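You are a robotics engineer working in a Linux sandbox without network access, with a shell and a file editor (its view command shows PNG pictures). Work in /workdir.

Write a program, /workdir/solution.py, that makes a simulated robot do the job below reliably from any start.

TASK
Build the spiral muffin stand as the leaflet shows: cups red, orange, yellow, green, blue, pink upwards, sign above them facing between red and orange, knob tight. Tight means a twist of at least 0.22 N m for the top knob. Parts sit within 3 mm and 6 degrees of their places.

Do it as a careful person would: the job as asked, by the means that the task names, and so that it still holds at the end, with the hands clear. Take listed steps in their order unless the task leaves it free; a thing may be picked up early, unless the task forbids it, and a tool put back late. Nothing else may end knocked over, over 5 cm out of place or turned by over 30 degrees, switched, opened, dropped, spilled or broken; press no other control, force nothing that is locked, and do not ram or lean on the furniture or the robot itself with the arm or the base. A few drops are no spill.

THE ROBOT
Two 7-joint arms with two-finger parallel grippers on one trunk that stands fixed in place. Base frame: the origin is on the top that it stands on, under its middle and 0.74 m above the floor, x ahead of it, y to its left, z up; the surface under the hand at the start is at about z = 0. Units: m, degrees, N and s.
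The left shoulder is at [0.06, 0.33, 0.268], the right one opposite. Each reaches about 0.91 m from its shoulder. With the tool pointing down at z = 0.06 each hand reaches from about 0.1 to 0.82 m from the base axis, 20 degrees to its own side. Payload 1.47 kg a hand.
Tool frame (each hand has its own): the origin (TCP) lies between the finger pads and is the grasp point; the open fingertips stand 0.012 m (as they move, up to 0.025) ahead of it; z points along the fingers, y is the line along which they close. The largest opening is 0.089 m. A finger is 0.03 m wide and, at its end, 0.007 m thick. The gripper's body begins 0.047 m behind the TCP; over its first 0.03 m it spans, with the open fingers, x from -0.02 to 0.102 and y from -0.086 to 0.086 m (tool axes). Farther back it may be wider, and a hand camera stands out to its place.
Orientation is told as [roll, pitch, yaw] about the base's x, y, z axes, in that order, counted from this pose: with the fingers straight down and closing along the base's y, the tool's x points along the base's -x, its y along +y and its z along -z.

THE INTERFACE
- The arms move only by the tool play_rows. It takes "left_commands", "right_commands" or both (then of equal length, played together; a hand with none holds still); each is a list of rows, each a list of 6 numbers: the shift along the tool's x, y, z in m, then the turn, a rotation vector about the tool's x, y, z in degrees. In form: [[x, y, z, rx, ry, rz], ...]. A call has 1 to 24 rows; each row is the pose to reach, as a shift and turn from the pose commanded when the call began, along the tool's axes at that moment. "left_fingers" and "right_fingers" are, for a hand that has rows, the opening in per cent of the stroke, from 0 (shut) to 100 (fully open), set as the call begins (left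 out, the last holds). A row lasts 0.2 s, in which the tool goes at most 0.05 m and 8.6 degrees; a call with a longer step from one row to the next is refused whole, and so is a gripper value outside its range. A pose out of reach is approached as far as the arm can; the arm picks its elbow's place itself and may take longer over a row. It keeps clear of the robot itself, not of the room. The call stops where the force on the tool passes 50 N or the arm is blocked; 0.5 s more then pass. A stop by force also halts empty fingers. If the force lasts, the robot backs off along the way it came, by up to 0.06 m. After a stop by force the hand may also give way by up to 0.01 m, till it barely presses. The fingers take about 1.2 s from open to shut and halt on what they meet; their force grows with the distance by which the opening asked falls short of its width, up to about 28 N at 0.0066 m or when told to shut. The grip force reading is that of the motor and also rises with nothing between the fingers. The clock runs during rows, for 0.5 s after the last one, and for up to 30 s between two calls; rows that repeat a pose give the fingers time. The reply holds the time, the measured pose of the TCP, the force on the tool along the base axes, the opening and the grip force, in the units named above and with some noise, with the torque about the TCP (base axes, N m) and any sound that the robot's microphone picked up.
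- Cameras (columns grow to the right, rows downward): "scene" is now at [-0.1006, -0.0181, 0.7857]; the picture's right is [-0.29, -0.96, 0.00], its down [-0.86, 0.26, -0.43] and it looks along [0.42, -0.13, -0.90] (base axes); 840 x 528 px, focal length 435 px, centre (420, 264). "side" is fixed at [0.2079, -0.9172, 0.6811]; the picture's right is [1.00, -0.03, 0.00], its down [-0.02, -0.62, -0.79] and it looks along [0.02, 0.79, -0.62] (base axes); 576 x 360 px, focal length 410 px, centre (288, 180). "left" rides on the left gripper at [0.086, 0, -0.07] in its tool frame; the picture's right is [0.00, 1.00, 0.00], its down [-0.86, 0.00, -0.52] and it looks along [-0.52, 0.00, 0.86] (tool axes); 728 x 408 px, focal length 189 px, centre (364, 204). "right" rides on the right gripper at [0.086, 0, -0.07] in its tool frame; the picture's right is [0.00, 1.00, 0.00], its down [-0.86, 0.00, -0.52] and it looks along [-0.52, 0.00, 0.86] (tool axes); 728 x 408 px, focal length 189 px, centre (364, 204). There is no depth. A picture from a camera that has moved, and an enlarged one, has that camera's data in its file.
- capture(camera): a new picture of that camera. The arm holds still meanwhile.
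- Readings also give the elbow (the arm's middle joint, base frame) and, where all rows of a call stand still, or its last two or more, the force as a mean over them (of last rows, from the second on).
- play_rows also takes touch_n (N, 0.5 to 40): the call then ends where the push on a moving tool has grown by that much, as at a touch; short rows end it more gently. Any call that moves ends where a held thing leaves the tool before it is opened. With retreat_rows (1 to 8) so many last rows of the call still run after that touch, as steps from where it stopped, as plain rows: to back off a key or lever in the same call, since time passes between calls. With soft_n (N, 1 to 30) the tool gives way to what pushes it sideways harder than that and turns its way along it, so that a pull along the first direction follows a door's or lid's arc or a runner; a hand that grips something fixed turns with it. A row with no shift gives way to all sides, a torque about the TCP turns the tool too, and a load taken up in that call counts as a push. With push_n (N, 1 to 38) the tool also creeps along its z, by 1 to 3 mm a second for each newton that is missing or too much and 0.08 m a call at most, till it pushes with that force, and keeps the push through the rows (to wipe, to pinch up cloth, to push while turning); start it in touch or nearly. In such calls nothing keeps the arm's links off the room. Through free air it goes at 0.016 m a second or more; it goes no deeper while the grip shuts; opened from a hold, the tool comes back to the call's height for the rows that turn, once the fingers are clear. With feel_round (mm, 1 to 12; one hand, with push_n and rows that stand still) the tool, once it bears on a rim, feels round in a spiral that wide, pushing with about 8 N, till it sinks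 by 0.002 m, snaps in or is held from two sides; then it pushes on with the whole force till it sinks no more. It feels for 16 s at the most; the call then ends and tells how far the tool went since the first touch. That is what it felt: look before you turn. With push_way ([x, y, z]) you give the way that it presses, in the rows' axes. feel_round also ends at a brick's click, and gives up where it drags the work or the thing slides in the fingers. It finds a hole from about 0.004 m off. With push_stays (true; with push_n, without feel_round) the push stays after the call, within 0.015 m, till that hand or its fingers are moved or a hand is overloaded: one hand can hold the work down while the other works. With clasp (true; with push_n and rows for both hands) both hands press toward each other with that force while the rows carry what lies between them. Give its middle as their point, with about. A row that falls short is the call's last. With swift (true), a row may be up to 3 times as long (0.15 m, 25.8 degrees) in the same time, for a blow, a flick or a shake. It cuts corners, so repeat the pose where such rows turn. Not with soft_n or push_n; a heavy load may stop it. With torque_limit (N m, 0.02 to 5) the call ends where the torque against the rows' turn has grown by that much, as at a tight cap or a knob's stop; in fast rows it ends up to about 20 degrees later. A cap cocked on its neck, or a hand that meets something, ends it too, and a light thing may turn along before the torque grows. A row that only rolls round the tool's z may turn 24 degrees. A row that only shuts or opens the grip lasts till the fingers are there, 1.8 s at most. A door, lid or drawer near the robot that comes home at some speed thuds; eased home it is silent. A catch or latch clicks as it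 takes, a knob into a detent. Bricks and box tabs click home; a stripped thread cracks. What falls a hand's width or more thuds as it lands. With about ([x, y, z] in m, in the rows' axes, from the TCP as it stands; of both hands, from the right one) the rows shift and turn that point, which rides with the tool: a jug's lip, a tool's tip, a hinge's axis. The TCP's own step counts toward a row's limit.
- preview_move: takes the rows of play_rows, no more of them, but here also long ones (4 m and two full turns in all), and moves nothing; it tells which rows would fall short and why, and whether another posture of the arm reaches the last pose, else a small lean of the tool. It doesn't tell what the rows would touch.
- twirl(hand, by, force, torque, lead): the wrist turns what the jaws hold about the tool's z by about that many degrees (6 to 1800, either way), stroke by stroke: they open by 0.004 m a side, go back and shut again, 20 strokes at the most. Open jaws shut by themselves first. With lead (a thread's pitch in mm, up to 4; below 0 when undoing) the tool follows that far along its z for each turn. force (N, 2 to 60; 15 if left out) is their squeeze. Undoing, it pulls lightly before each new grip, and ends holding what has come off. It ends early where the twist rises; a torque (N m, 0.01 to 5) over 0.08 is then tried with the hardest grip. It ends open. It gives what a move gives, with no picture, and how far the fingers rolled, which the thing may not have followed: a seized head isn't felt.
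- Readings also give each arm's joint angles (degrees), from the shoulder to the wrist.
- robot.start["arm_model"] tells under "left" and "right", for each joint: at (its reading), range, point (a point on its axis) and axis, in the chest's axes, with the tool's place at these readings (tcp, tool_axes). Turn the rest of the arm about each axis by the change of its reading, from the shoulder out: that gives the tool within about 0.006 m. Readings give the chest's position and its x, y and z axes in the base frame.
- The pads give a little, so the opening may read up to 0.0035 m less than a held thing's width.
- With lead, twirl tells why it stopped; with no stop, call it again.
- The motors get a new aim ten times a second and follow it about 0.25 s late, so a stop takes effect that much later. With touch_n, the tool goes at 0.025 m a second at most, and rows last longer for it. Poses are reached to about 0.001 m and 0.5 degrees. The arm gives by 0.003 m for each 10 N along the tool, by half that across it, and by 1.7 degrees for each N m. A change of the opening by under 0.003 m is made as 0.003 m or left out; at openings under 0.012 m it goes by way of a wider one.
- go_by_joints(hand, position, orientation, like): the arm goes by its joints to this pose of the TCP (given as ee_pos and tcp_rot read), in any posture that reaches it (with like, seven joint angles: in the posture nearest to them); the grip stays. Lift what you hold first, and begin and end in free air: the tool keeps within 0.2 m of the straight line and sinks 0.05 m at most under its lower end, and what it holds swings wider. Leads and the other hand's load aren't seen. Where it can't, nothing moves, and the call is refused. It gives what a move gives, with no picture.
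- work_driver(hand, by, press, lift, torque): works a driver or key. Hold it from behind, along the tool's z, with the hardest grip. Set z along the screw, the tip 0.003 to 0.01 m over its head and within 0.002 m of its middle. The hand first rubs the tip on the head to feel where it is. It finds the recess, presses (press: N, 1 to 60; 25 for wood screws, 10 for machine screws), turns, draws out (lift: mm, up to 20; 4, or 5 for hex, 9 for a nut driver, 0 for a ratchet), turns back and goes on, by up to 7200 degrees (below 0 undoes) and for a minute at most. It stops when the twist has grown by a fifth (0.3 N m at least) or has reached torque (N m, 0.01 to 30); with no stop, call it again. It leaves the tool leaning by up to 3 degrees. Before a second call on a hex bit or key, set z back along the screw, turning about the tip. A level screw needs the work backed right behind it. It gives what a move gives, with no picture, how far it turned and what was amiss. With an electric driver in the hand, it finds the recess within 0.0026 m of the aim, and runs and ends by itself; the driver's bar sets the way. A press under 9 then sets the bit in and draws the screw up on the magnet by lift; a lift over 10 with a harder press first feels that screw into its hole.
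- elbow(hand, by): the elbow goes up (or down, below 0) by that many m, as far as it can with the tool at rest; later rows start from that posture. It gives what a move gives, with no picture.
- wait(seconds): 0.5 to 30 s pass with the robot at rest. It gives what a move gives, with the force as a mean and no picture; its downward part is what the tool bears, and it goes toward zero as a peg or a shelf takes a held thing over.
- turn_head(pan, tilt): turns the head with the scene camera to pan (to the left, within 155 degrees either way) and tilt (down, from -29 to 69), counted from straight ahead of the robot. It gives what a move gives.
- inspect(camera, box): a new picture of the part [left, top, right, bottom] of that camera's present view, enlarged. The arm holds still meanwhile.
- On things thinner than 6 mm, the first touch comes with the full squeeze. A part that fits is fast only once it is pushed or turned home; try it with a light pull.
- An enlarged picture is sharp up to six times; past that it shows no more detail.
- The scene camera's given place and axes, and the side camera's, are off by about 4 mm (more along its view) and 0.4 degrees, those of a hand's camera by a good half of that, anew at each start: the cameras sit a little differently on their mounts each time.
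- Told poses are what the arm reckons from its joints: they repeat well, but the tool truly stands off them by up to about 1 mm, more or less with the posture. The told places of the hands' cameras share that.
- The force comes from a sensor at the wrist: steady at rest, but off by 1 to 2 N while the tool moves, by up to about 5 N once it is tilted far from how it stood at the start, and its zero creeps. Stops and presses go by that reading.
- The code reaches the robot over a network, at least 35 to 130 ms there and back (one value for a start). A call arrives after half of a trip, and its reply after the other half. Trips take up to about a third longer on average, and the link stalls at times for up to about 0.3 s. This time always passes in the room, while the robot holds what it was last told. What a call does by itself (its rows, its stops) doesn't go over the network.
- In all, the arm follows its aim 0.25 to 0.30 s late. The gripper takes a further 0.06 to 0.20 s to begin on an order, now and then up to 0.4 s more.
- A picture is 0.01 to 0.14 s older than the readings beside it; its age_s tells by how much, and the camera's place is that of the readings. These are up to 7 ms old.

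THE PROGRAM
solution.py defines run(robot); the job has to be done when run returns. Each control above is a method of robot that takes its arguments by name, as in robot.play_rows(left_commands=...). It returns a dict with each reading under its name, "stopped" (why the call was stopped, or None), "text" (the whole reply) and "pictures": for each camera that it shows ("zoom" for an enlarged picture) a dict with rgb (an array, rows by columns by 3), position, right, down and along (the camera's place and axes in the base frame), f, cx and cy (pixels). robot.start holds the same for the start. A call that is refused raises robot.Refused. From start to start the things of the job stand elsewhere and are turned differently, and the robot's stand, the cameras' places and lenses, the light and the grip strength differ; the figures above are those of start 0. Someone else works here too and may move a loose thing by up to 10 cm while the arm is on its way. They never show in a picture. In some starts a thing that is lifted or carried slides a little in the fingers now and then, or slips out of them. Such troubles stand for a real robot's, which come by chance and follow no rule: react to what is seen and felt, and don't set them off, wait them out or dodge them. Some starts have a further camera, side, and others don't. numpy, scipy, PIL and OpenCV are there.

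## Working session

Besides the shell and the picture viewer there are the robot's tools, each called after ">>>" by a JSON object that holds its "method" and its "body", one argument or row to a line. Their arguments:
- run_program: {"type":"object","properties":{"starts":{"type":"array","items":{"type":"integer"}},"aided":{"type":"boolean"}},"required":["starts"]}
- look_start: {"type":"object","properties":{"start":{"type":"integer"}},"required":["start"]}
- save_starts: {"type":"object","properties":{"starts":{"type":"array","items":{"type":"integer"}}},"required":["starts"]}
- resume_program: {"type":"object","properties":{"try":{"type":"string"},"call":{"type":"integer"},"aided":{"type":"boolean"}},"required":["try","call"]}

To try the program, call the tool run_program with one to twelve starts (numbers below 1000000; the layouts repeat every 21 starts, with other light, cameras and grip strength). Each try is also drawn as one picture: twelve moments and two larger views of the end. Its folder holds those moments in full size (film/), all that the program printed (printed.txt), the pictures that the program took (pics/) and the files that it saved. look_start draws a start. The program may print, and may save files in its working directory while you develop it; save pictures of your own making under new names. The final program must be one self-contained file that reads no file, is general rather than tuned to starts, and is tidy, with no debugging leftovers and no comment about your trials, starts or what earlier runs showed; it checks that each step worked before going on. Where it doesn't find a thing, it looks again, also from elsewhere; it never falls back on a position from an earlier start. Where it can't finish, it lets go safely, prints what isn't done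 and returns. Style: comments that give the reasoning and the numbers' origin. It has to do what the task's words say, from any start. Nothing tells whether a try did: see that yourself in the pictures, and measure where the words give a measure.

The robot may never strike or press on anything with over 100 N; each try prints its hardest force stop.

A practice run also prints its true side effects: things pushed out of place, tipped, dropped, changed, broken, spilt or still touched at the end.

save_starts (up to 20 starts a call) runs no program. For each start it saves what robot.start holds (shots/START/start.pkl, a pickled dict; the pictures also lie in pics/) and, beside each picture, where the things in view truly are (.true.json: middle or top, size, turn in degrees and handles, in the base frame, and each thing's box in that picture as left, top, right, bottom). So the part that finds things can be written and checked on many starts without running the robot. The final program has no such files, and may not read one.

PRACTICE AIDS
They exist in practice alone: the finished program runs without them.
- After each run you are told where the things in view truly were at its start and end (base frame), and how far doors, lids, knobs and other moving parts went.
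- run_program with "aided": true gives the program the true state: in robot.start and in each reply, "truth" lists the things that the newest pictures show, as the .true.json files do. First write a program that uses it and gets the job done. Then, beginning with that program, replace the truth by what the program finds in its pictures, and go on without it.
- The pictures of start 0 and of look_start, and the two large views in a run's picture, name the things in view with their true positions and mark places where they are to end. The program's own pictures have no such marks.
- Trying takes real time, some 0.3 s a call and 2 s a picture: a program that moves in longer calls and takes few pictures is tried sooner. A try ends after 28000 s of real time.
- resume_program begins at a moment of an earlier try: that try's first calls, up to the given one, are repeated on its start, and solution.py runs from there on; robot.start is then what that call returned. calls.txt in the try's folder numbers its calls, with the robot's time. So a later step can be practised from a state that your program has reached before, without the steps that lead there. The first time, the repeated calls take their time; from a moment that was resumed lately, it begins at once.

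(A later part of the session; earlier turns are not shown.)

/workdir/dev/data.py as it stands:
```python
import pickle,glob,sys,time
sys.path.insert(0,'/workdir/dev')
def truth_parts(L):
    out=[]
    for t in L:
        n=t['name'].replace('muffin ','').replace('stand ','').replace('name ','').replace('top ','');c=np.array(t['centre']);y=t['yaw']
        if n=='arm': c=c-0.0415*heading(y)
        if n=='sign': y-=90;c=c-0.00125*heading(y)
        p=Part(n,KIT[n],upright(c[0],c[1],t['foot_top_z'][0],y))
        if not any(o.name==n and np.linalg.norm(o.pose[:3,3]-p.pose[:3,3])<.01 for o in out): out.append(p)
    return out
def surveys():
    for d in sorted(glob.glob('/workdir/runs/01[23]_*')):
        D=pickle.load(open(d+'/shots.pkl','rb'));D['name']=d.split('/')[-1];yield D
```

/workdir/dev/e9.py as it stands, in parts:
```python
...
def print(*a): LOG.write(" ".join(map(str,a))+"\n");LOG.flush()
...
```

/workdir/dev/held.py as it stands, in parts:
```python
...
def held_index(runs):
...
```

```bash
cd /workdir; cat src/i_plan.py
```

```text
# ---------------------------------------------------------------------------------------------
# Planning: which hand takes which part with which grip.
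# ---------------------------------------------------------------------------------------------
LIFT = 0.055  # the straight way over a part on the table: enough to clear the others
HOVER = POST_TIP + 0.06  # a part's underside comes to the stand at this height
SLANT = 38  # what goes far down the post is held at this tilt, so that the post passes the gripper's body


def leaflet():
    """The steps: each part's name and its pose on the foot, with x along the lowest arm."""
    arms = [upright(0, 0, FOOT_TOP + THICK.height + i * ARM.height, 60 * i) for i in range(6)]
    top = arms[-1][2, 3] + ARM.height
    return [("thick collar", upright(0, 0, FOOT_TOP, 0)), *(("arm", pose) for pose in arms),
            *((colour + " cup", pose @ upright(PEG_OUT, 0, PEG_SEAT, 0)) for colour, pose in zip(COLOURS, arms)),
            ("sign", upright(0, 0, top, 30)), ("thin collar", upright(0, 0, top + SIGN.height, 0)),
            ("knob", upright(0, 0, top + SIGN.height + THIN.height, 0))]


STEPS = leaflet()
TURNS = {name: index for index, (name, _) in enumerate(STEPS)}  # the last step that needs each name
ONWARD, PLAIN, STEEP = range(3)  # a grip suits the part's next place, or the table only, or is a last resort


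def upright_grips(kind):
    """An arm's bar must not point at the camera, and the sign is held across its face."""
    azimuths = {ARM: range(-150, 151, 10), ARM_END: (0, 180), SIGN: (90, 270)}.get(kind, range(0, 360, 15))
    tilts = {THICK: ((SLANT,), (0, 20, -20), (-40, -55)), ARM: ((SLANT,), (0, 20), (-20, -40, -55)),
             ARM_END: ((), (0, 10, -10), (30, -30)), CUP: ((0, 20, -20, 30, SLANT), (-SLANT,), (-55,)),
             SIGN: ((0, 15, -15, 30), (-30,), (SLANT, -45, -55)), THIN: ((0,), (15, -15, 30, -30), (SLANT, -55)),
             KNOB: ((0,), (20, -20, SLANT), (-40, -55))}[kind]
    return [((azimuth, tilt, use), grasp_of(kind, azimuth, tilt))
            for use in (ONWARD, PLAIN, STEEP) for tilt in tilts[use] for azimuth in azimuths]


def fallen_grips(kind):
    """The fingers close along the line that it is rolled about; a round one may be rolled any way."""
    grips = []
    for tilt, azimuth in itertools.product(np.linspace(*TILTS, 11), range(0, 360, 180 if kind.period else 15)):
        own = azimuth if kind.period else 180 * (tilt < 0)
        if (grasp := fallen_grasp_of(kind, own, tilt)) is not None:
            grips.append(((azimuth, tilt, ONWARD), upright(0, 0, 0, azimuth - own) @ grasp))
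    return grips


@functools.cache
def grips_of(kind):
    """The ways to hold a kind: rows of azimuth, tilt and use; the tool's poses; and the part's
    outline in the tool's frame."""
    grips, grasps = map(np.array, zip(*(fallen_grips if kind.fallen else upright_grips)(kind)))
    return grips, grasps, np.array([apply(inverse(grasp), kind.shape.points[::8]) for grasp in grasps])


def opening_for(kind):
    return round(kind.width + 0.016, 3)


def stands_on_table(pose):
    return pose[2, 3] < FOOT_TOP / 2 or lean_of(pose) > 45


@dataclass
class Plan:
    cost: float
    hand: str
    part: Part
    kind: Kind  # tells how it is held
    spin: float  # turns the part's frame, by one of its symmetries, to suit the grasp
    grasp: np.ndarray
    fetch_joints: np.ndarray
    place_joints: np.ndarray
    target: np.ndarray
    rests: dict


@dataclass
class Access:
    """For each hand and grip: the cost of coming down to a part at this pose, and the joint angles to begin with."""
    kind: Kind
    pose: np.ndarray
    rests: dict
    costs: np.ndarray
    joints: np.ndarray

    def __bool__(self):
        return bool(np.isfinite(self.costs).any())


def pair(part, fetching, placing, extra=0.0):
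    """The easiest plan that joins these two accesses with one grip, or None."""
    kind, (grips, grasps, _) = fetching.kind, grips_of(fetching.kind)
    spins = grips[:, None, 0] - grips[:, 0]
    same = (grips[:, None, 1] == grips[:, 1]) & (spins % (kind.period or 1) == 0)
    costs = fetching.costs[:, :, None] + placing.costs[:, None] + np.where(same, np.abs(grips[:, 1]) / 100 + (grips[:, 2] == STEEP), np.inf)
    costs += np.abs(fetching.joints[:, :, None] - placing.joints[:, None]).sum(3) / 1000 + extra
    side, i, j = best = np.unravel_index(costs.argmin(), costs.shape)
    if np.isinf(costs[best]):
        return None
    return Plan(costs[best], HANDS[side], part, kind, spins[i, j], grasps[j],
                fetching.joints[side, i], placing.joints[side, j], placing.pose, fetching.rests)


def cheapest(plans):
    return min(filter(None, plans), key=lambda plan: plan.cost, default=None)


class Planner(Scout):
    @property
    def step(self):
        return min(self.todo, default=len(STEPS))

    @property
    def loose(self):
        return [part for part in self.room.parts if part.kind is not TIN and part not in self.stand]

    @contextlib.contextmanager
    def foreseen(self, count, gone=(), yaw=0):
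        """Within this the room is as it will be after that many steps, without the parts that are gone."""
        real, frame = (self.room.parts, self.stand), self.stand[0].pose @ upright(0, 0, 0, yaw)
        coming = [Part(name, KIT[name], frame @ place) for step, (name, place) in enumerate(STEPS[:count]) if step in self.todo]
        self.room.parts, self.stand = [part for part in real[0] if part not in gone] + coming, real[1] + coming
        try:
            yield frame
        finally:
            self.room.parts, self.stand = real

    def bearers(self, pose):
        """What of the stand a part at that pose touches, or slides along."""
        if stands_on_table(pose):
            return []
        if apart(pose, self.stand[0].pose) < PEG_OUT / 2:
            return [self.stand[1], [part for part in self.stand if part.kind not in (CUP, POST)][-1]]
        arms = [part for part in self.stand if part.kind is ARM]
        return [min(arms, key=lambda arm: abs(arm.pose[2, 3] + PEG_SEAT - pose[2, 3]))]

    def access(self, kind, pose, spared=(), use=ONWARD):
        grips, grasps, loads = grips_of(kind)
        x, y, z = (pose @ grasps)[:, 2, :3].T  # how far the tool's axes point upwards
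        tilts = np.degrees(np.arctan2(-x, -z)).round()
        tried = (grips[:, 2] <= use) & (np.abs(y) < 0.1) & (tilts >= TILTS[0]) & (tilts <= TILTS[1])
        rise = LIFT if stands_on_table(pose) else HOVER - pose[2, 3]
        access = Access(kind, pose, self.room.rests, np.full((2, len(grips)), np.inf), np.zeros((2, len(grips), 7)))
        for side, hand in enumerate(HANDS):
            access.costs[side, tried], access.joints[side, tried] = self.room.visits(
                hand, pose @ grasps[tried], rise, opening_for(kind), loads[tried], [*spared, *self.bearers(pose)])
        return access

    def fetchings(self, part, use=PLAIN):
        """All accesses to a loose part."""
        kinds = (ARM, ARM_END) if part.kind is ARM else (part.kind,)
        return list(filter(None, (self.access(kind, part.pose, [part], use) for kind in kinds)))

    def placings(self, kind, step, spared=()):
        """The accesses to where a part goes next: its place on the stand, or room to be set upright."""
        places = self.free_places(kind)[:60] @ kind.tipped if kind.fallen else [self.stand[0].pose @ STEPS[step][1]]
        return list(itertools.islice(filter(None, (self.access(kind, place, spared) for place in places)), 12))

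    def direct(self, parts, step):
        """The easiest way to take one of these like parts to its next place in one grip, or None."""
        placings = self.placings(parts[0].kind, step, parts[:len(parts) == 1])
        fetchings = [(part, self.access(part.kind, part.pose, [part])) for part in parts if placings]
        return cheapest(pair(*fetching, placing) for fetching in fetchings for placing in placings)

    def somehow(self, planning, parts, step):
        """Plans with the arms at their usual rests, and failing that with them turned away from a part."""
        for shunned in (None, *parts) if parts else ():
            self.choose_rests(shunned)
            plan = planning([shunned] if shunned else parts, step)
            if plan:
                return plan
        return None

    def cramped(self, parts, count, limit, gone=()):
        """Those of the parts that would cost more than the limit to take after that many steps."""
        self.choose_rests()
        found = []
        for part in (part for part in parts if apart(part.pose, self.stand[0].pose) < 0.3):
            with self.foreseen(count, [*gone, *(other for other in self.loose if TURNS[other.name] < TURNS[part.name])]):
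                if not any(fetching.costs.min() < limit for fetching in self.fetchings(part)):
                    found.append(part)
        return found

    def free_places(self, kind):
        """Poses on the table with room all round, the roomiest first, and those in front before those aside."""
        places = np.array([upright(x, y, 0, yaw) for x in np.arange(0.16, 0.58, 0.04) for y in np.arange(-0.52, 0.53, 0.04)
                           for yaw in range(0, 360, 60 if kind.period > 60 or kind.fallen else 360)])
        solids, middle = Part("", kind, np.eye(4)).solids(), self.stand[0].pose[:2, 3]
        around = np.r_[self.room.solids(), self.room.trunk, [(*middle, 0, PEG_OUT + 0.06, 0, 0)]] + (0, 0, 0, 0.03, 0.3, 0)
        centres = carry(places, solids[:, :3])
        gaps = np.minimum(least_gap(centres, solids[:, 3], around), self.room.clutter_gap(centres, solids[:, 3] + 0.03))
        order = np.argsort(0.1 * np.hypot(places[:, 0, 3] - 0.33, places[:, 1, 3]) - gaps)
        return places[order[gaps[order] > -0.015]]

    def detour(self, parts, step):
        """A plan that takes one of the parts to a place on the table from which it can go on at
        that step, or None."""
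        kind, plans = parts[0].kind, []
        fetchings = [(part, fetching) for part in parts for fetching in self.fetchings(part, STEEP)]
        with self.foreseen(step, parts):
            placings = self.placings(kind, step)
        for count, place in enumerate(self.free_places(kind)[:150] if placings and fetchings else ()):
            with self.foreseen(step):
                again = self.access(kind, place)
            if onward := cheapest(pair(parts[0], again, placing) for placing in placings):
                plans += [pair(part, fetching, self.access(fetching.kind, place, use=STEEP), onward.cost)
                          for part, fetching in fetchings]
            if any(plans) and count >= 10:
                break
        return cheapest(plans)

    def spiral_costs(self, yaw=0):
        """What it will cost to put on each cup that is still to come, and the sign."""
        costs = []
        for step, (name, place) in enumerate(STEPS):
            if step in self.todo and KIT[name] in (CUP, SIGN):
                with self.foreseen(step, self.loose, yaw) as frame:
                    costs.append(min(self.access(KIT[name], frame @ place).costs.min(), 100))
        trace("spiral", yaw, np.round(costs, 1).tolist())
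        return np.array(costs)

    def choose_spiral(self):
        """The lowest arm may point along any of the post's six flats. Takes the one that leaves the
        hands most room, and turns the foot's frame to it."""
        yaw = min(range(0, 360, 60), key=lambda yaw: (self.spiral_costs(yaw) ** 2).sum())
        self.move_stand(self.stand[0].pose @ upright(0, 0, 0, yaw))

    def roomier_place(self):
        """If a peg is too close to a column or anything else that is tall: a free pose for the foot,
        within 45 mm and 25 degrees of its own, that gives the pegs 10 mm more at least. Else None."""
        if TURNS["sign"] not in self.todo or self.spiral_costs().max() < 2.5:
            return None
        ways = [(0, 0, 0), *(reach * way for reach in (0.015, 0.03, 0.045) for way in RING)]
        poses = self.stand[0].pose @ np.array([upright(*way, yaw) for way in ways for yaw in (0, 12, -12, 25, -25)])
        columns = [(*arm.shoulder[:2], 0.15, 0.047, 0.16, 0) for arm in self.rig.arms.values()]
        around = np.r_[self.room.solids(self.stand), self.room.trunk, columns]
        rims, pegs = carry(poses, np.array([0.01 * UP])), carry(poses, PEG_OUT * RING[::2] + 0.1 * UP)
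        free = gap_to(rims, around).min(1) - FOOT.bulk[0][2] / 1000
        tall = around[around[:, 2] + around[:, 4] > 0.05]
        space = np.minimum(gap_to(pegs[:, :, None], tall).min((1, 2)), self.room.clutter_gap(pegs, 0.0))
        best = np.argmax(np.where(free > min(free[0] - 0.001, 0.01), space.clip(None, 0.09) + 0.3 * free.clip(None, 0.03), -1))
        trace("roomier", space[0], space[best], free[0], free[best], poses[best])
        return poses[best] if space[best] > space[0] + 0.01 else None

    def best_move(self):
        """The plan for the next part. What has fallen over is set upright first. Of the arms, those
        go first that the growing stand would shut in; any other part that it would shut in is moved
        out beforehand."""
        step, name = self.step, STEPS[self.step][0]
        for part in (part for part in self.loose if part.kind.fallen):
            if plan := self.somehow(self.direct, [part], step) or self.somehow(self.detour, [part], step):
                return plan
        standing = [part for part in self.loose if not part.kind.fallen]
        parts = [part for part in standing if part.name == name]
        if all(part.name != name for part in self.loose):
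            raise Trouble(f"the {name} is not to be seen")
        urgent = self.cramped(parts, TURNS[name], 2) if len(parts) > 1 else []
        plan = self.somehow(self.direct, urgent, step) or self.somehow(self.direct, parts, step)
        if plan:
            for part in self.cramped([part for part in standing if part is not plan.part], step + 1, 4, [plan.part]):
                detour = self.somehow(self.detour, [part], step + 1 if part.kind is ARM else TURNS[part.name])
                if detour:
                    return detour
        plan = plan or self.somehow(self.detour, urgent, step) or self.somehow(self.detour, parts, step)
        if not plan:
            for poses in self.room.barred.values():
                poses.clear()  # what failed once is better than nothing
            raise Trouble(f"no hand can take the {name} to its place")
        return plan

    def next_move(self):
        """The best move for which the arm also finds a way with the part in its hand."""
        for _ in range(6):
            plan = self.best_move()
            room, load = copy.copy(self.room), apply(inverse(plan.grasp), plan.kind.shape.points[::8])
            room.parts, room.rests = [part for part in room.parts if part is not plan.part], plan.rests
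            if room.route(plan.hand, plan.fetch_joints, plan.place_joints, opening_for(plan.kind), load) is not None:
                return plan
            self.room.barred[plan.hand].append(plan.part.pose @ upright(0, 0, 0, plan.spin) @ plan.grasp)
        raise Trouble(f"no way was found for the {plan.part.name}")
```

```bash
cd /workdir; cat src/j_job.py
```

```text
# ---------------------------------------------------------------------------------------------
# The job.
# ---------------------------------------------------------------------------------------------
TWIST = 0.3  # N m for the knob: the 0.22 asked for, and a margin for the sensor
THREAD = 1.25  # mm, the pitch of the M8 stud
THREAD_LENGTH = 0.008  # the knob's way from where the thread takes it to its seat
GUARD = 8  # N: a move in what should be free air ends at this touch, well over the sensor's errors


@dataclass
class Load:
    hand: str
    part: Part
    pose: np.ndarray  # in the tool's frame

    def outline(self):
        return apply(self.pose, self.part.kind.shape.points[::8])


class Job(Planner):
    def __init__(self, robot):
        super().__init__(robot)
        self.load = None
        self.way_out = None  # the hand that has gone down to something, its opening, and where it began
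        self.zero = np.zeros(3)  # the force reading with the load in free air

    # ----- Moving -----

    def begin_visit(self, hand, joints, goal, kind):
        """Brings the hand to these joint angles, from which it can come straight down to the goal."""
        load = self.load.outline() if self.load else None
        try:
            self.travel(hand, joints, load)
            if not (self.room.descends(hand, goal, opening_for(kind), load) and self.rig.reaches(hand, goal)):
                raise NoWay(f"the {hand} hand can't get down to its place")
        except NoWay:
            self.room.barred[hand].append(goal)
            raise
        self.way_out = hand, opening_for(kind), self.rig.tool(hand)[2, 3]
        self.track_load()

    def end_visit(self, **options):
        """Back up the straight way that the hand came down."""
        hand, _, height = self.way_out
        tool = self.rig.tool(hand)
        stop = self.rig.glide(hand, shifted(tool, max(height - tool[2, 3], 0) * UP), 0.02, **options)
        self.track_load()
        if stop:
            raise Trouble(f"the {hand} hand was stopped on its way up: {stop}")
        self.way_out = None

    def track_load(self):
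        if self.load:
            part, hand = self.load.part, self.load.hand
            part.pose = self.rig.tool(hand) @ self.load.pose
            if self.rig.width(hand) < part.kind.width - 0.006:
                self.load = None
                self.upset.add(part.name)
                raise Trouble(f"the {part.name} slipped out of the fingers")

    def move_load(self, pose, *pace, **options):
        """A straight move that brings the load to that pose. Gives the reason of a stop, or None."""
        stop = self.rig.glide(self.load.hand, pose @ inverse(self.load.pose), *pace, **options)
        self.track_load()
        return stop

    # ----- Taking a part -----

    def locate(self, hand, part, reach):
        """Measures a part on the table from close by."""
        kind, near = part.kind, [other for other in self.room.parts if other is not part and apart(other.pose, part.pose) < 0.16]
        view = self.look(hand, apply(part.pose, kind.shape.points), reach + 0.008, near)
        turns = np.arange(-30, 30, 4) if kind.period == 60 and reach > 0.005 else (-4, 0, 4) if kind.period else (0,)
        pose = search(view, kind.shape, [part.pose @ upright(0, 0, 0, angle) for angle in turns], reach, 0.001)[1]
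        pose = refine([view], kind.shape, pose, on_table(kind, 0.003, 5))[0]
        trace("locate", part.name, pose, support(view, kind.shape, pose), "moved", change_of(inverse(part.pose) @ pose), truth_error(part, pose))
        trace_fit("locate " + part.name, [view], kind.shape, pose)
        if support(view, kind.shape, pose) < 0.4:
            self.upset.add(part.name)
            raise Trouble(f"the {part.name} is not where it was seen")
        part.pose = pose

    def fetch(self, plan):
        """Takes the part and carries it to where its straight way down begins."""
        rig, hand, part, kind = self.rig, plan.hand, plan.part, plan.kind
        self.room.rests, part.kind = plan.rests, kind
        trace("PLAN", part.name, hand, plan.cost, part.pose, "grasp", plan.grasp[:3, 2])
        part.pose = part.pose @ upright(0, 0, 0, plan.spin)
        rig.jaws(hand, opening_for(kind))
        self.begin_visit(hand, plan.fetch_joints, part.pose @ plan.grasp, kind)
        for reach, height, row in ((0.012, max(kind.height + 0.012, 0.03), 0.005), (0.004, 0.0, 0.004)):
            self.locate(hand, part, reach)
            if rig.glide(hand, shifted(part.pose @ plan.grasp, height * UP), row, touch_n=4):
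                raise Trouble(f"something is in the way of the fingers at the {part.name}")
        rig.jaws(hand, 0.0)
        trace("gripped", rig.width(hand), rig.state[hand + "_grasp_force"], rig.force(hand), "off", change_of(inverse(part.pose @ plan.grasp) @ rig.tool(hand)))
        if not -0.004 < rig.width(hand) - kind.width < 0.002:
            raise Trouble(f"the fingers did not close on the {part.name}")
        self.load = Load(hand, part, inverse(rig.tool(hand)) @ part.pose)
        self.load.pose[1, 3] -= apply(self.load.pose, (kind.middle, 0, kind.height))[1]  # the fingers have centred it
        self.room.parts.remove(part)
        self.end_visit()
        self.begin_visit(hand, plan.place_joints, plan.target @ plan.grasp, kind)

    def check_grip(self, view, target):
        """Measures how the load sits in the fingers. If it has slid, the hand must still fit at the target."""
        hand, part, pose = self.load.hand, self.load.part, self.load.pose
        frame = pose_of(apply(pose, part.kind.height * UP), turn("y", np.degrees(np.arctan2(pose[0, 2], pose[2, 2]))))
        shape = Group([Part(part.name, part.kind, pose)], frame)
        score, fitted = fit_held(view.from_tool(), shape, frame, bool(part.kind.period))
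        trace("in hand", part.name, change_of(inverse(frame) @ fitted), score, self.rig.width(hand), truth_error(part, view.tool @ pose))
        trace_fit("held " + part.name, [view.from_tool()], shape, fitted)
        if score < 0.3:
            raise Trouble(f"the {part.name} is not seen in the fingers as it was gripped")
        self.load.pose = fitted @ inverse(frame) @ pose
        self.track_load()
        if not alike(fitted, frame, 0.003):
            goal, opening = target @ inverse(self.load.pose), opening_for(part.kind)
            gap = self.room.hand_gaps(hand, goal[None], opening, None, self.bearers(target), HOVER - target[2, 3])[0][0]
            if gap < 0.004 or not self.room.descends(hand, goal, opening, self.load.outline()):
                raise Trouble(f"the {part.name} has slid too far in the fingers")

    # ----- Putting it on -----

    def line_up(self, place):
        """Measures the post, or a cup's peg, from two heights, in the same pictures as the load, so
        that the camera's errors cancel. Leaves the load just over it, and gives its target."""
        part, foot, target, views = self.load.part, self.stand[0], self.stand[0].pose @ place, []
        if part.kind is CUP:
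            marks = self.bearers(target)
            frame, heights = marks[0].pose @ upright(PEG_OUT, 0, PEG_SEAT, 0), (0.1, 0.055)
        else:
            marks = [other for other in self.stand[1:] if other.kind in (POST, THIN, SIGN)]
            frame, heights = foot.pose @ upright(0, 0, POST_TIP - 0.01, 0), (0.065, 0.025)
        for height in heights:
            if self.move_load(pose_of(frame[:3, 3] + height * UP, target[:3, :3]), 0.005, touch_n=GUARD):
                self.room.barred[self.load.hand].append(target @ inverse(self.load.pose))
                raise Trouble(f"something is in the way of the {part.name}")
            shown = np.r_[apply(part.pose, part.kind.shape.points), [frame[:3, 3] - 0.02 * UP]]
            views.append(self.look(self.load.hand, shown, 0.012))
            self.check_grip(views[-1], target)
            views[-1].blockers += [(other.kind.shape, other.pose) for other in (*self.stand, part) if other not in marks]
        shape = Group(marks, frame)
        pose = search(views[0], shape, [frame], 0.008, 0.0007)[1]
        pose = refine(views, shape, pose, np.array([0.003, 0.003, 0.001, 0, 0, 0.5]))[0]
        trace("line up", part.name, change_of(inverse(frame) @ pose), *(support(view, shape, pose) for view in views))
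        trace_fit("line up " + part.name, views, shape, pose)
        if max(support(view, shape, pose) for view in views) < 0.35:
            self.calibrated.clear()
            raise Trouble(f"the place for the {part.name} is not where it was seen")
        if part.kind is CUP:
            target = pose_of(pose[:3, 3], target[:3, :3])
        else:
            self.move_stand(upright(*pose[:2, 3], 0, yaw_of(pose)))
            target = shifted(foot.pose @ place, (pose[2, 3] - frame[2, 3]) * UP)
        for _ in range(2):  # the second move takes out what the first one missed
            self.move_load(pose_of(pose[:3, 3] + 0.014 * UP, target[:3, :3]))
        return target

    def push(self):
        return self.rig.force(self.load.hand) - self.zero

    def feel_down(self, height, limit):
        """Lets the load down in steps of 2 mm at the most, till it is at that height or stands firm
        against limit newtons. The arm gives 0.25 mm a newton downwards and 0.15 sideways; each
        step gives way a little more than that to the sideways push, so the post leads the load."""
        part, stalls = self.load.part, 0
        while part.pose[2, 3] > height and stalls < 3:
            before, push = part.pose[2, 3], self.push()
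            self.move_load(shifted(part.pose, 0.0002 * push * (1, 1, 0) - min(0.00025 * (limit - push[2]), 0.002) * UP))
            trace("  feel", part.pose[2, 3], self.push(), np.array(self.rig.state[self.load.hand + "_wrist_torque"]))
            stalls = stalls + 1 if before - part.pose[2, 3] < 0.0003 else 0
        return part.pose[2, 3] <= height

    def run_down(self, height, touch):
        """Lets the load down quickly, in stretches of 40 mm; tells whether it met nothing."""
        part = self.load.part
        while part.pose[2, 3] > height + 0.001:
            way = 0.0002 * self.push() * (1, 1, 0) - min(part.pose[2, 3] - height, 0.04) * UP
            stop = self.move_load(shifted(part.pose, way), 0.005 if touch > 5 else 0.002, touch_n=touch)
            trace("  run", part.pose[2, 3], self.push(), np.array(self.rig.state[self.load.hand + "_wrist_torque"]), "touch" if stop else "")
            if stop:
                return False
        return True

    def slide_on(self, seat):
        """The post's tapered tip centres a part, but one that is turned too far stops on its
        shoulder; it is then tried 4, 8 and 12 degrees to either side."""
        part = self.load.part
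        if not self.run_down(POST_SHOULDER + 0.005, 4) and part.pose[2, 3] > POST_TIP - 0.008:
            raise Trouble(f"the {part.name} has missed the post")
        for twist in (4, -8, 12, -16, 20, -24, None):
            if self.feel_down(max(POST_SHOULDER - 0.005, seat - 0.001), 8) or part.pose[2, 3] < seat + 0.001:
                break
            if twist is None:
                raise Trouble(f"the {part.name} does not go onto the post")
            self.move_load(shifted(part.pose, 0.004 * UP) @ upright(0, 0, 0, twist))
        while not self.run_down(seat + 0.003, 9):
            if not self.feel_down(max(part.pose[2, 3] - 0.005, seat + 0.003), 12):
                self.room.barred[self.load.hand].append(shifted(self.rig.tool(self.load.hand), (seat - part.pose[2, 3]) * UP))
                raise Trouble(f"the {part.name} sticks on the post")
        if seat < POST_SHOULDER - 0.005:
            self.feel_down(seat - 0.002, 4)

    def peg_on(self, seat):
        """A cup's socket and the knob's bore find their peg from about 1.2 mm off; if the part stops
        on the peg's tip, places round that are tried."""
        part, aim = self.load.part, self.load.part.pose
        for shift in (np.zeros(3), *(0.0016 * RING[::2])):
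            self.move_load(shifted(aim, shift))
            self.run_down(seat + 0.003, 3)
            if part.pose[2, 3] < seat + 0.006:
                self.feel_down(seat - 0.002, 3)
            if part.pose[2, 3] < seat + 0.002:
                return
            self.move_load(shifted(part.pose, (aim[2, 3] - part.pose[2, 3]) * UP))
        raise Trouble(f"the {part.name} does not go onto its peg")

    def screw_on(self, seat):
        """Sets the knob on the stud and turns it, three turns at a time; about six bring it home.
        The hand drifts meanwhile, so it is set back to the knob's axis and height each time."""
        rig, hand = self.rig, self.load.hand
        self.peg_on(seat + THREAD_LENGTH)
        trace("knob touches", self.load.part.pose)
        home, self.load = shifted(rig.tool(hand), (seat - self.load.part.pose[2, 3]) * UP), None
        for height in (THREAD_LENGTH / 2, 0, 0, 0, 0, 0):
            stop = rig.call("twirl", hand=hand, by=1080, force=15, torque=TWIST, lead=THREAD)
            trace("twirl", stop, rig.tool(hand)[:3, 3], rig.state.get("fingers rolled"))
            if stop and "rose to the torque" in stop:
                return
            self.let_go()
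            rig.glide(hand, upright(*home[:3, 3] + height * UP, yaw_of(rig.tool(hand) @ inverse(home))) @ pose_of(axes=home[:3, :3]))
        raise Trouble("the knob does not get tight")

    def let_go(self):
        self.load = None
        self.rig.jaws(*self.way_out[:2])

    def set_down(self, place):
        part = self.load.part
        self.move_load(shifted(place, 0.02 * UP))
        self.zero = self.rig.force(self.load.hand)
        self.run_down(place[2, 3] - 0.005, 3)
        self.let_go()
        part.pose, part.kind = place, ARM if part.kind is ARM_END else part.kind
        self.room.parts.append(part)
        self.end_visit()

    def check_seat(self, hand, part, target):
        """Looks whether a part sits within the 3 mm and 6 degrees allowed; if so its step is done."""
        shape, view = part.kind.shape, self.look(hand, apply(target, part.kind.shape.points), 0.01, self.stand)
        play = (0.001, 0.001, 0.002, 2, 2, 0) if part.kind is CUP else (0.0003, 0.0003, 0.002, 0, 0.5, 2 * bool(part.kind.period))
        pose = refine([view], shape, target, np.array(play), 0.003)[0]
        shift, angle = distance(target, pose)
        trace("seat", part.name, change_of(inverse(target) @ pose), support(view, shape, pose), truth_error(part, target))
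        trace_fit("seat " + part.name, [view], shape, pose)
        if support(view, shape, pose) < 0.35 or shift > 0.003 or angle > 6:
            raise Trouble(f"the {part.name} is not seen in its place")
        part.pose = upright(*target[:3, 3], yaw_of(pose))
        self.stand.append(part)
        self.room.parts.append(part)
        self.todo.remove(self.step)

    def check_cups(self):
        """Only its weight holds a cup, so all are looked over from above before the sign and at the
        end. One that is gone from its peg is to do again."""
        eye, axes = self.stand[0].pose[:3, 3] + 0.46 * UP, [tool_axes(way, -15) for way in range(0, 360, 30)]
        hand = next((hand for hand in HANDS if hand in self.calibrated and self.place_camera(hand, [eye] * len(axes), axes)), None)
        for cup in [part for part in self.stand if part.kind is CUP and hand]:
            view = self.look(hand, apply(cup.pose, CUP.shape.points), 0.01, [part for part in self.stand if part is not cup])
            pose = refine([view], CUP.shape, search(view, CUP.shape, [cup.pose], 0.004, 0.001)[1], np.array([0.001, 0.001, 0.002, 0, 0, 0]))[0]
            trace("cup", cup.name, change_of(inverse(cup.pose) @ pose), view.shows(cup), support(view, CUP.shape, pose))
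            trace_fit("cup", [view], CUP.shape, pose)
            if view.shows(cup) > 0.5 and support(view, CUP.shape, pose) < 0.35:
                self.stand.remove(cup)
                self.todo.append(TURNS[cup.name])
        if self.step < TURNS["sign"]:
            raise Trouble(f"the {STEPS[self.step][0]} is no longer on its peg")

    def put_on(self):
        hand, part = self.load.hand, self.load.part
        target = self.line_up(STEPS[self.step][1])
        self.zero = self.rig.force(hand)
        if part.kind is KNOB:
            self.screw_on(target[2, 3])
        elif part.kind is CUP:
            self.peg_on(target[2, 3])
        else:
            self.slide_on(target[2, 3])
        self.let_go()
        self.rig.glide(hand, shifted(self.rig.tool(hand), 0.05 * UP), 0.015)
        self.check_seat(hand, part, target)
        self.end_visit()
        if self.step in (TURNS["sign"], len(STEPS)):
            self.check_cups()

    # ----- The whole job -----

    def shift_stand(self, pose):
        """Carries the stand by two flats at the top of its post, 4 mm over the table."""
        rig, foot, options = self.rig, self.stand[0], []
        grasps = np.array([pose_of(POST_SHOULDER * UP, tool_axes(azimuth, 0)) for azimuth in range(30, 360, 60)])
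        for hand in HANDS:
            (costs, entries), (onward, _) = (self.room.visits(hand, place @ grasps, 0.08, opening_for(POST), spared=self.stand)
                                             for place in (foot.pose, pose))
            options += zip(costs + onward, [hand] * len(grasps), entries, grasps)
        cost, hand, joints, grasp = min(options, key=lambda option: option[0])
        if np.isinf(cost):
            return False
        rig.jaws(hand, opening_for(POST))
        self.begin_visit(hand, joints, foot.pose @ grasp, POST)
        if rig.glide(hand, foot.pose @ grasp, 0.005, touch_n=4):
            raise Trouble("something is in the way of the fingers at the post")
        rig.jaws(hand, 0.0)
        trace("post gripped", rig.width(hand), rig.force(hand))
        self.calibrated.clear()
        # The stand weighs 13 N, so the table has it back once the push has grown by 8 N.
        for place, lift, options in ((foot.pose, 0.004, {}), (pose, 0.004, {}), (pose, -0.008, {"touch_n": 8})):
            stop = rig.glide(hand, shifted(place @ grasp, lift * UP), 0.002, **options)
            trace("  carried", rig.tool(hand), rig.width(hand), rig.force(hand), np.array(rig.state[hand + "_wrist_torque"]))
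            self.move_stand(upright(*rig.tool(hand)[:2, 3], 0, yaw_of(rig.tool(hand) @ inverse(grasp))))
            if stop and not options:
                raise Trouble(f"the stand could not be carried: {stop}")
        self.let_go()
        self.end_visit()
        return True

    def free_hands(self):
        """Back into free air with empty hands; a load goes back onto the table."""
        with contextlib.suppress(Trouble):
            self.track_load()
            if self.way_out and self.load:
                self.end_visit(touch_n=12)  # what sticks on the post is left there, or the stand would be lifted
        if self.way_out:
            self.let_go()
            self.end_visit()
        if self.load:
            hand, kind = self.load.hand, self.load.part.kind
            places = self.free_places(kind)[:100]
            costs, entries = self.room.visits(hand, places @ inverse(self.load.pose), LIFT, opening_for(kind),
                                              np.array([self.load.outline()] * len(places)))
            if not np.isfinite(costs.min()):
                raise Trouble(f"there is no place to put the {self.load.part.name} down")
            self.begin_visit(hand, entries[costs.argmin()], places[costs.argmin()] @ inverse(self.load.pose), kind)
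            self.set_down(places[costs.argmin()])

    def recount(self):
        """If the next part is missing from the table, it may have slid into its place on the stand."""
        name, place = STEPS[self.step]
        if name != "knob" and sum(part.name == name for part in self.loose) <= TURNS[name] - self.step:
            target, ways = self.stand[0].pose @ place, np.arange(0, 360, 30.0)
            eyes = target[:3, 3] * (1, 1, 0) - 0.12 * heading(ways) + 0.35 * UP
            for hand in sorted(self.calibrated):
                if self.place_camera(hand, eyes, [tool_axes(way, 0) for way in ways]):
                    with contextlib.suppress(Trouble):
                        return self.check_seat(hand, Part(name, KIT[name], target), target)

    def get_ready(self):
        """At the start and after any trouble: empty hands, and a new look at everything."""
        self.free_hands()
        if not self.stand:
            self.first_look()
        self.choose_rests()
        self.survey([STEPS[step][0] for step in self.todo])
        self.recount()
        if self.step < 2:
            self.choose_spiral()
        if (place := self.roomier_place()) is not None and self.shift_stand(place):
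            self.get_ready()

    def build(self):
        """Goes on for as long as six attempts or moves at the most lead to each further step."""
        ready, attempts = False, [0] * len(STEPS)
        while self.todo:
            attempts[self.step] += 1
            try:
                if not ready:
                    self.get_ready()
                    ready = True
                plan = self.next_move()
                self.fetch(plan)
                if stands_on_table(plan.target):
                    self.set_down(plan.target)
                    ready = not plan.kind.fallen
                else:
                    self.put_on()
            except Trouble as trouble:
                trace("TROUBLE", trouble)
                ready = False
                if self.todo and attempts[self.step] >= 6:
                    raise


def run(robot):
    job = Job(robot)
    try:
        job.build()
        print("The muffin stand is built.")
    except Trouble as trouble:
        print(f"Gave up: {trouble}. Not done: {', '.join(STEPS[step][0] for step in sorted(job.todo))}.")
    for tidy in (job.free_hands, *(functools.partial(job.rest, hand) for hand in HANDS)):
        with contextlib.suppress(Trouble):
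            tidy()
```

```bash
cd /workdir; cat dev/hooks.py; cat dev/load.py; cat dev/held.py; cat dev/fits.py; cat dev/rep.sh; cat build.py; ls; ls dev
```

```text
import pickle, time, traceback
_LOG = open("log.txt", "w"); _S = {"rig": None, "truth": {}, "n": 0, "t0": time.time()}
def _fmt(a):
    if isinstance(a, np.ndarray):
        if a.shape == (4, 4): return "<%.1f %.1f %.1f y%.1f l%.1f>" % (*a[:3, 3] * 1000, yaw_of(a), lean_of(a))
        if a.shape == (6,): return "[%.2f %.2f %.2f mm %.2f %.2f %.2f]" % (*a[:3] * 1000, *a[3:])
        return "[" + " ".join("%.4g" % x for x in a.ravel().round(4)) + "]"
    return "%.4g" % a if isinstance(a, (float, np.floating)) else str(a)
def trace(*a):
    r = _S["rig"]; _LOG.write("%6.1f #%d %s\n" % (r.state["time"] if r else 0, _S.get("calls", 0), " ".join(map(_fmt, a)))); _LOG.flush()
def trace_fit(tag, views, shape, pose):
    for v in views:
        im = v.rgb[..., ::-1].copy()
        for u in v.edges(shape, pose)[1]: cv2.circle(im, (int(round(u[0] * 4)), int(round(u[1] * 4))), 4, (0, 255, 0), -1, cv2.LINE_AA, 2)
        _S["n"] += 1; cv2.putText(im, "%d %s" % (_S["n"], tag), (3, 16), 0, .6, (0, 255, 255), 2); cv2.imwrite("fit%03d.jpg" % _S["n"], im, [1, 88])
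    keep = [dict(rgb=cv2.imencode(".png", v.rgb)[1], f=v.f, centre=v.centre, told=v.told, pose=v.pose, wood=v.wood, camera=v.camera, balls=v.balls,
                 blockers=[(_name_of(s), p) for s, p in v.blockers]) for v in views]
    members = [(_name_of(s), p) for s, p in getattr(shape, "members", [(shape, np.eye(4))])]
    pickle.dump(dict(tag=tag, views=keep, members=members, pose=pose, truth=_S["rig"].state.get("truth")), open("fit%03d.pkl" % _S["n"], "wb"))
def _name_of(shape):
    for n, k in {**KIT, "post": POST}.items():
        if k.shape is shape: return n
        for i, f in enumerate(FALLEN.get(k, ())):
            if f.shape is shape: return ("fallen", n, i)
    return ("hand", [o for o in np.arange(0, 91) / 1000 if _S["hands"].get(round(o, 3)) is shape])
_S["hands"] = {}
_hand_shape = hand_shape
def hand_shape(o):
    _S["hands"][round(o, 3)] = _hand_shape(o); return _hand_shape(o)
def trace_stock(found, names, views):
    miss = list(names); [miss.remove(p.name) for p in found]; E = []
    for p in found:
        c = [t for t in _S["truth"].values() if p.name in t["name"]]
        if c: E.append(min(np.linalg.norm(np.array(t["centre"][:2]) - apply(p.pose, (0.0415 if p.name == "arm" else 0, 0, 0))[:2]) for t in c) * 1000)
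    trace("stock", len(views), "views; missing", miss, "errors", np.round(E, 1), "fallen", [(p.name, FALLEN[KIT[p.name]].index(p.kind), _fmt(p.pose)) for p in found if p.kind.fallen])
    for v in views:
        im = v.rgb[..., ::-1].copy()
        for p in found:
            for u in v.edges(p.kind.shape, p.pose)[1][::3]: cv2.circle(im, (int(round(u[0] * 4)), int(round(u[1] * 4))), 2, (0, 255, 0), -1, cv2.LINE_AA, 2)
        _S["n"] += 1; cv2.putText(im, "%d stock" % _S["n"], (3, 16), 0, .6, (0, 255, 255), 2); cv2.imwrite("fit%03d.jpg" % _S["n"], im, [1, 88])
_call = Rig.call
def _logged_call(self, control, **arguments):
    _S["rig"] = self; _S["calls"] = _S.get("calls", 0) + 1
    stop = _call(self, control, **arguments)
    if control in ("capture", "inspect"):
        for t in self.state.get("truth") or []: _S["truth"][(t["name"], tuple(np.round(t["centre"], 2)))] = t
    if stop and "as much as was asked" not in stop: trace("   STOP", control, stop)
    if "sound" in self.state and self.state["sound"]: trace("   SOUND", self.state.pop("sound"))
    return stop
Rig.call = _logged_call
_run = run
def run(robot):
    try: _run(robot)
    except Exception: trace(traceback.format_exc()); print("EXC", traceback.format_exc()[-300:])
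    trace("END real %.0f s" % (time.time() - _S["t0"]))
def truth_error(part, pose):
    L = [t for t in _S["rig"].state.get("truth") or [] if part.name.split()[0] in t["name"] and part.name.split()[-1] in t["name"]]
    if not L or part.kind.fallen: return ""
    k = part.kind; P = k.shape.points; c = apply(pose, (0.0415 if k is ARM else 0.00125 if k is SIGN else 0, 0, P[:, 2].max() / 2))
    t = min(L, key=lambda t: np.linalg.norm(t["centre"] - c)); d = (np.array(t["centre"]) - c) * 1000
    return "TRUE(%.1f %.1f %.1f y%.1f)" % (*d, wrap(t["yaw"] - 90 * (k is SIGN) - yaw_of(pose), k.period) if k.period else 0)
def trace_swing(hand, goal, actual):
    if np.abs(goal - actual).max() > 4: trace("   swing off", hand, goal.round(), actual.round())
def trace_watch(view, shape, old, pose, here, there, shown, rim):
    _S.setdefault("watch", []).append((here, there))
    if there > here + 0.05 or here < 0.3 or view.camera != "scene":
        trace("   watch", view.camera, here, there, shown, rim, (pose - old)[:2, 3]); trace_fit("watch", [view], shape, pose)
_run2 = run
def run(robot):
    _run2(robot); W = np.array(_S.get("watch", [(0, 0)])); trace("watch here min/med", W[:, 0].min(), np.median(W[:, 0]), "gain max", (W[:, 1] - W[:, 0]).max())
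_next_move = Planner.next_move
def _saved_move(self):
    r = self.rig
    pickle.dump(dict(parts=[(p.name, p.pose, self.stand.index(p) if p in self.stand else -1, FALLEN[KIT[p.name]].index(p.kind) if p.kind.fallen else -1) for p in self.room.parts], upset=self.upset, mounts=r.mounts, rests=self.room.rests, 
                     heights=self.room.heights, state={k: v for k, v in r.state.items() if k != "pictures"}, calibrated=self.calibrated), open("state%03d.pkl" % _S["calls"], "wb"))
    if not _S.get("saved"): _S["saved"] = 1; pickle.dump(dict(r.robot.start), open("start.pkl", "wb"))
    return _next_move(self)
Planner.next_move = _saved_move
def restore(robot, folder, call, cls=None):
    class Wrapped:
        start = pickle.load(open(folder + "/start.pkl", "rb"))
        def __getattr__(s, k): return getattr(robot, k)
    D = pickle.load(open(folder + "/state%03d.pkl" % call, "rb")); J = (cls or Job)(Wrapped()); K = {**KIT, "post": POST}
    J.rig.state.update(D["state"]); J.rig.mounts = D["mounts"]; J.room.rests = D["rests"]; J.calibrated = D["calibrated"]; J.room.set_clutter(D["heights"])
    J.upset = D.get("upset", set()); J.room.parts = [Part(d[0], K[d[0]] if len(d) < 4 or d[3] < 0 else FALLEN[K[d[0]]][d[3]], d[1]) for d in D["parts"]]; J.stand = [p for i, p in sorted((d[2], p) for d, p in zip(D["parts"], J.room.parts) if d[2] >= 0)]; J.todo = J.todo[len(J.stand) - 2:]
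    return J
import glob as _g
for _f in sorted(_g.glob('/workdir/src/*.py')): exec(compile(open(_f).read(),_f,'exec'))
exec(open('/workdir/dev/data.py').read())
def draw(view,shape,pose,im=None,col=(0,255,0),k=1):
    im=cv2.resize(view.rgb[...,::-1],None,fx=k,fy=k,interpolation=cv2.INTER_CUBIC) if im is None else im
    for u in (view.edges(shape,pose)[1]+.5)*k-.5: cv2.circle(im,(int(round(u[0]*4)),int(round(u[1]*4))),3,col,-1,cv2.LINE_AA,2)
    return im
def tile(ims,c,w=None,out='/tmp/a.png'):
    w=w or ims[0].shape[1];h=int(w*ims[0].shape[0]/ims[0].shape[1]);ims=[cv2.resize(i,(w,h),interpolation=cv2.INTER_AREA) for i in ims]
    while len(ims)%c: ims.append(ims[0]*0)
    cv2.imwrite(out,np.vstack([np.hstack(ims[i:i+c]) for i in range(0,len(ims),c)]))
class FakeRobot:
    def __init__(s,start): s.start=start
def replay(D):
    """views of a recorded survey, with the robot as blocker"""
    rig=Rig(FakeRobot(D['start']));room=Room(rig);V=[]
    for s in D['shots']:
        rig.state.update(s['state']);v=View(s['pic'],s['cam'],wood=rig.lenses[s['cam']].wood);v.tag=s['tag']
        v.balls=np.concatenate([room.trunk]+[b for h in HANDS for b in room.body(h,rig.joints(h))[:1 if h==s['cam'] else 2]])
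        v.balls=v.balls[np.linalg.norm(v.balls[:,:3]-v.pose[:3,3],axis=1)>v.balls[:,5]+0.03]
        if s['cam'] in HANDS: v.blockers=[(hand_shape(rig.opening(s['cam'])),rig.tool(s['cam']))]
        V.append(v)
    return rig,room,V
def load_fit(path):
    D=pickle.load(open(path,'rb'));V=[];K={**KIT,'post':POST}
    sh=lambda n:K[n].shape if isinstance(n,str) else FALLEN[K[n[1]]][n[2]].shape if n[0]=='fallen' else hand_shape(float(n[1][0]))
    for d in D['views']:
        t=d['told'];v=View(dict(rgb=cv2.imdecode(d['rgb'],1),f=d['f'],cx=d['centre'][0]+.5,cy=d['centre'][1]+.5,position=t[:3,3],right=t[:3,0],down=t[:3,1],along=t[:3,2]),d['camera'],wood=d['wood'])
        v.pose=d['pose'];v.balls=d['balls'];v.blockers=[(sh(n),p) for n,p in d['blockers']];V.append(v)
    G=Group.__new__(Group);G.members=[(sh(n),p) for n,p in D['members']]
    D.update(views=V,shape=G);return D
# index of all in-hand fits: (run, file, name, change, score, width, first view?)
import glob,re,pickle,numpy as np,os
def held_index(runs):
    out=[]
    for d in sorted(sum((glob.glob('/workdir/runs/'+r+'*') for r in runs),[])):
        c=d+'/heldindex.pkl'
        if not os.path.exists(c):
            L=[l for l in open(d+'/log.txt') if re.search('in hand|PLAN',l)]
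            F=[f for f in sorted(glob.glob(d+'/fit*.pkl')) if pickle.load(open(f,'rb'))['tag'].startswith('held')]
            R=[];k=0
            for l in L:
                if 'PLAN' in l: k=0;continue
                m=re.search(r'#(\d+) in hand (.*) \[(\S+) (\S+) (\S+) mm (\S+) (\S+) (\S+)\] (\S+) (\S+)',l);v=np.array(m.groups()[2:],float)
                R.append(dict(file=F[len(R)],call=int(m[1]),name=m[2],change=v[:6],score=v[6],width=v[7],k=k));k+=1
            pickle.dump(R,open(c,'wb'))
        out+=pickle.load(open(c,'rb'))
    return out
import sys,glob,cv2,numpy as np
d=sys.argv[1];d=d if '/' in d else sorted(glob.glob(f'/workdir/runs/{d}*'))[-1]
F=sorted(glob.glob(d+'/fit*.jpg'))
if len(sys.argv)>2: F=[f for f in F if int(f[-7:-4]) in eval(sys.argv[2])]
c=2 if len(F)<=4 else 3 if len(F)<=12 else 4 if len(F)<=24 else 6
w=min(728,1820//c);h=w*408//728
ims=[cv2.resize(cv2.imread(f),(w,h),interpolation=cv2.INTER_AREA) for f in F]
while len(ims)%c: ims.append(ims[0]*0)
cv2.imwrite('/tmp/a.png',np.vstack([np.hstack(ims[i:i+c]) for i in range(0,len(ims),c)]))
for d in /workdir/runs/$1*; do echo == $(basename $d) $(cat $d/printed.txt | cut -c1-150); grep -E "TROUBLE|END|STOP|Traceback|SOUND|roomier" $d/log.txt | grep -v "rose to the torque" | cut -c1-150 | head -${2:-14}; done
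import sys,glob,re
text=''.join(open(f).read() for f in sorted(glob.glob('/workdir/src/*.py')))
if sys.argv[1:2]==['final']:
    text=''.join(l for l in text.splitlines(True) if not re.match(r'\s*trace(_\w+)?\(',l))
else:
    text+=open('/workdir/dev/hooks.py').read()+''.join(open(f).read() for f in sys.argv[2:])
compile(text,'solution.py','exec');open('/workdir/solution.py','w').write(text);print(text.count('\n'),'lines')
build.py
dev
mont.py
pics
runs
shots
solution.py
src
start0
a2.py
a3.py
a4.py
c1.py
c2.py
c3.py
c4.py
caps.py
data.py
dims.py
dims2.py
dims_head.py
dims_tail.py
e1.py
e2.py
e3.py
e4.py
e5.py
e6.py
e7.py
e8.py
e9.py
ed.py
fits.py
h1.py
held.py
hooks.py
kin0.py
kin1.py
lay.py
lib0.py
load.py
mk.sh
off.py
ov.py
ov2.py
ov3.py
p1.py
p2.py
p3.py
r1.py
rect.py
rep.sh
s1.py
s2.py
showshots.py
t1.py
t10.py
t11.py
t2.py
t3.py
t4.py
t5.py
t6.py
t7.py
t8.py
t9.py
tags.py
vis0.py
x1.py
x2.py
```

```bash
cd /workdir; ls runs | sed 's/_.*//' | uniq -c | tr '\n' ' '; echo; cat > dev/h2.py <<'E'
exec(open('/workdir/dev/load.py').read());exec(open('/workdir/dev/held.py').read())
I=held_index(['038'])
for i,r in enumerate(I):
    c=r['change']
    if np.linalg.norm(c[:3])>1.5 or np.linalg.norm(c[3:])>2 or r['score']<0.5: print(i,r['file'].split('/')[-2][-12:],r['call'],r['name'],r['k'],c,r['score'],r['width'])
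E
python dev/h2.py
```

```text
      1 002       1 003       1 004       1 005       1 006       1 007       1 008       1 009       1 010       1 011       2 012      12 013       1 014       4 015       4 016       4 017       1 018       1 019       1 020       8 021       1 022       1 023       1 024       1 025       1 026       8 027       1 028       1 029       1 030       1 031       1 032       1 033       1 034       1 035       1 036       1 037      12 038 
0 038_start24 82 thick collar 0 [-0.19  1.5  -0.33  0.   -0.08  0.  ] 0.8418 0.036
8 038_start24 272 arm 0 [-0.1  -0.11  0.46  0.    8.12  0.01] 0.6248 0.0293
32 038_start26 86 thick collar 0 [-0.08 -0.35 -7.72 -0.   20.05  0.  ] 0.4919 0.0349
33 038_start26 88 thick collar 1 [-3.600e-01 -8.400e-01  5.270e+00  1.000e-02 -2.044e+01  0.000e+00] 0.7827 0.0349
44 038_start26 409 arm 0 [-0.01 -1.2  -0.05  0.01 -0.18 -0.06] 0.4757 0.0299
45 038_start26 411 arm 1 [-0.23 -0.27 -0.03  0.01 -0.11 -0.07] 0.4639 0.0299
50 038_start26 543 orange cup 0 [-0.22 -0.62 -4.62  0.   -2.09  0.  ] 0.4796 0.0576
51 038_start26 545 orange cup 1 [-2.91 -0.59  4.95 -0.    2.31  0.  ] 0.6083 0.0576
52 038_start26 579 yellow cup 0 [-0.78 -1.24 -0.33 -0.01 -0.32 -0.  ] 0.709 0.0565
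62 038_start26 825 thin collar 0 [ 0.15 -1.77 -0.58 -0.    0.14 -0.  ] 0.6807 0.0299
76 038_start32 408 arm 0 [-0.09 -0.16 -3.51 -0.    0.1   0.08] 0.2937 0.0296
81 038_start32 546 red cup 0 [ 0.52  0.44  0.45  0.03 -0.01  0.  ] 0.4478 0.0556
87 038_start32 700 green cup 0 [-0.59  1.3  -0.59  0.    0.01 -0.  ] 0.7591 0.0568
93 038_start32 859 sign 0 [-2.54 -0.17 -1.53 -0.02  0.01 -0.07] 0.6485 0.0328
125 038_start34 732 pink cup 0 [ 0.68 -1.54  0.18 -0.    0.04  0.  ] 0.6985 0.0559
159 038_start36 860 sign 0 [-0.34 -0.91 -6.08 -0.01 -1.94 -0.26] 0.6846 0.0328
169 038_start37 202 arm 0 [ 5.79  0.34 -0.96  0.04  1.41  0.11] 0.4977 0.0292
185 038_start37 617 yellow cup 0 [ 0.41  1.4  -0.35  0.01  0.14  0.  ] 0.7592 0.0572
191 038_start37 733 pink cup 0 [ 0.54 -1.52  0.83 -0.01 -0.15 -0.  ] 0.8132 0.0572
203 038_start38 188 arm 0 [ 2.48  0.23 -1.22  0.   -0.11 -0.11] 0.5839 0.03
211 038_start38 404 arm 0 [ 0.11  0.6  -0.21 -0.01  0.06 -0.08] 0.4695 0.03
216 038_start38 499 orange cup 1 [ 1.51  0.48 -0.24  0.01  0.1  -0.  ] 0.785 0.0576
219 038_start38 581 green cup 0 [ 0.82 -1.45 -0.1  -0.02  0.42  0.  ] 0.7866 0.0571
225 038_start38 728 sign 0 [ 6.8  -0.52 -1.64 -0.02 -1.62  0.04] 0.5283 0.0329
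259 038_start40 729 thin collar 0 [-0.41  1.41 -0.83  0.    0.13 -0.  ] 0.8706 0.0301
301 038_start46 262 arm 0 [-0.04 -0.27 -0.7   0.01  5.98 -0.  ] 0.4873 0.0292
302 038_start46 264 arm 1 [-0.54 -0.22  0.03  0.03 -0.   -0.18] 0.4872 0.0292
312 038_start46 527 orange cup 1 [-0.03 -0.09 -0.24 -0.01  0.05 -0.  ] 0.4533 0.0564
317 038_start46 688 green cup 0 [ 0.01 -0.13 -0.26  0.03  3.64 -0.  ] 0.7976 0.0568
327 038_start46 905 knob 0 [ -0.1   -0.39  -7.78  -0.   -25.99  -0.  ] 0.6137 0.0332
331 038_start49 138 arm 0 [ 0.14 -0.03 -0.46  0.03 21.71  0.13] 0.5855 0.03
347 038_start49 499 yellow cup 0 [ 0.44 -0.06  0.3   0.02 -0.02  0.  ] 0.4262 0.0562
348 038_start49 501 yellow cup 1 [ 0.33  0.32  0.3   0.01 -0.07  0.  ] 0.3967 0.0562
357 038_start49 731 thin collar 0 [ 3.   -0.07 -2.36 -0.    0.04 -0.  ] 0.6483 0.0289
359 038_start49 771 knob 0 [0.3  1.5  0.41 0.01 0.06 0.  ] 0.86 0.0331
```

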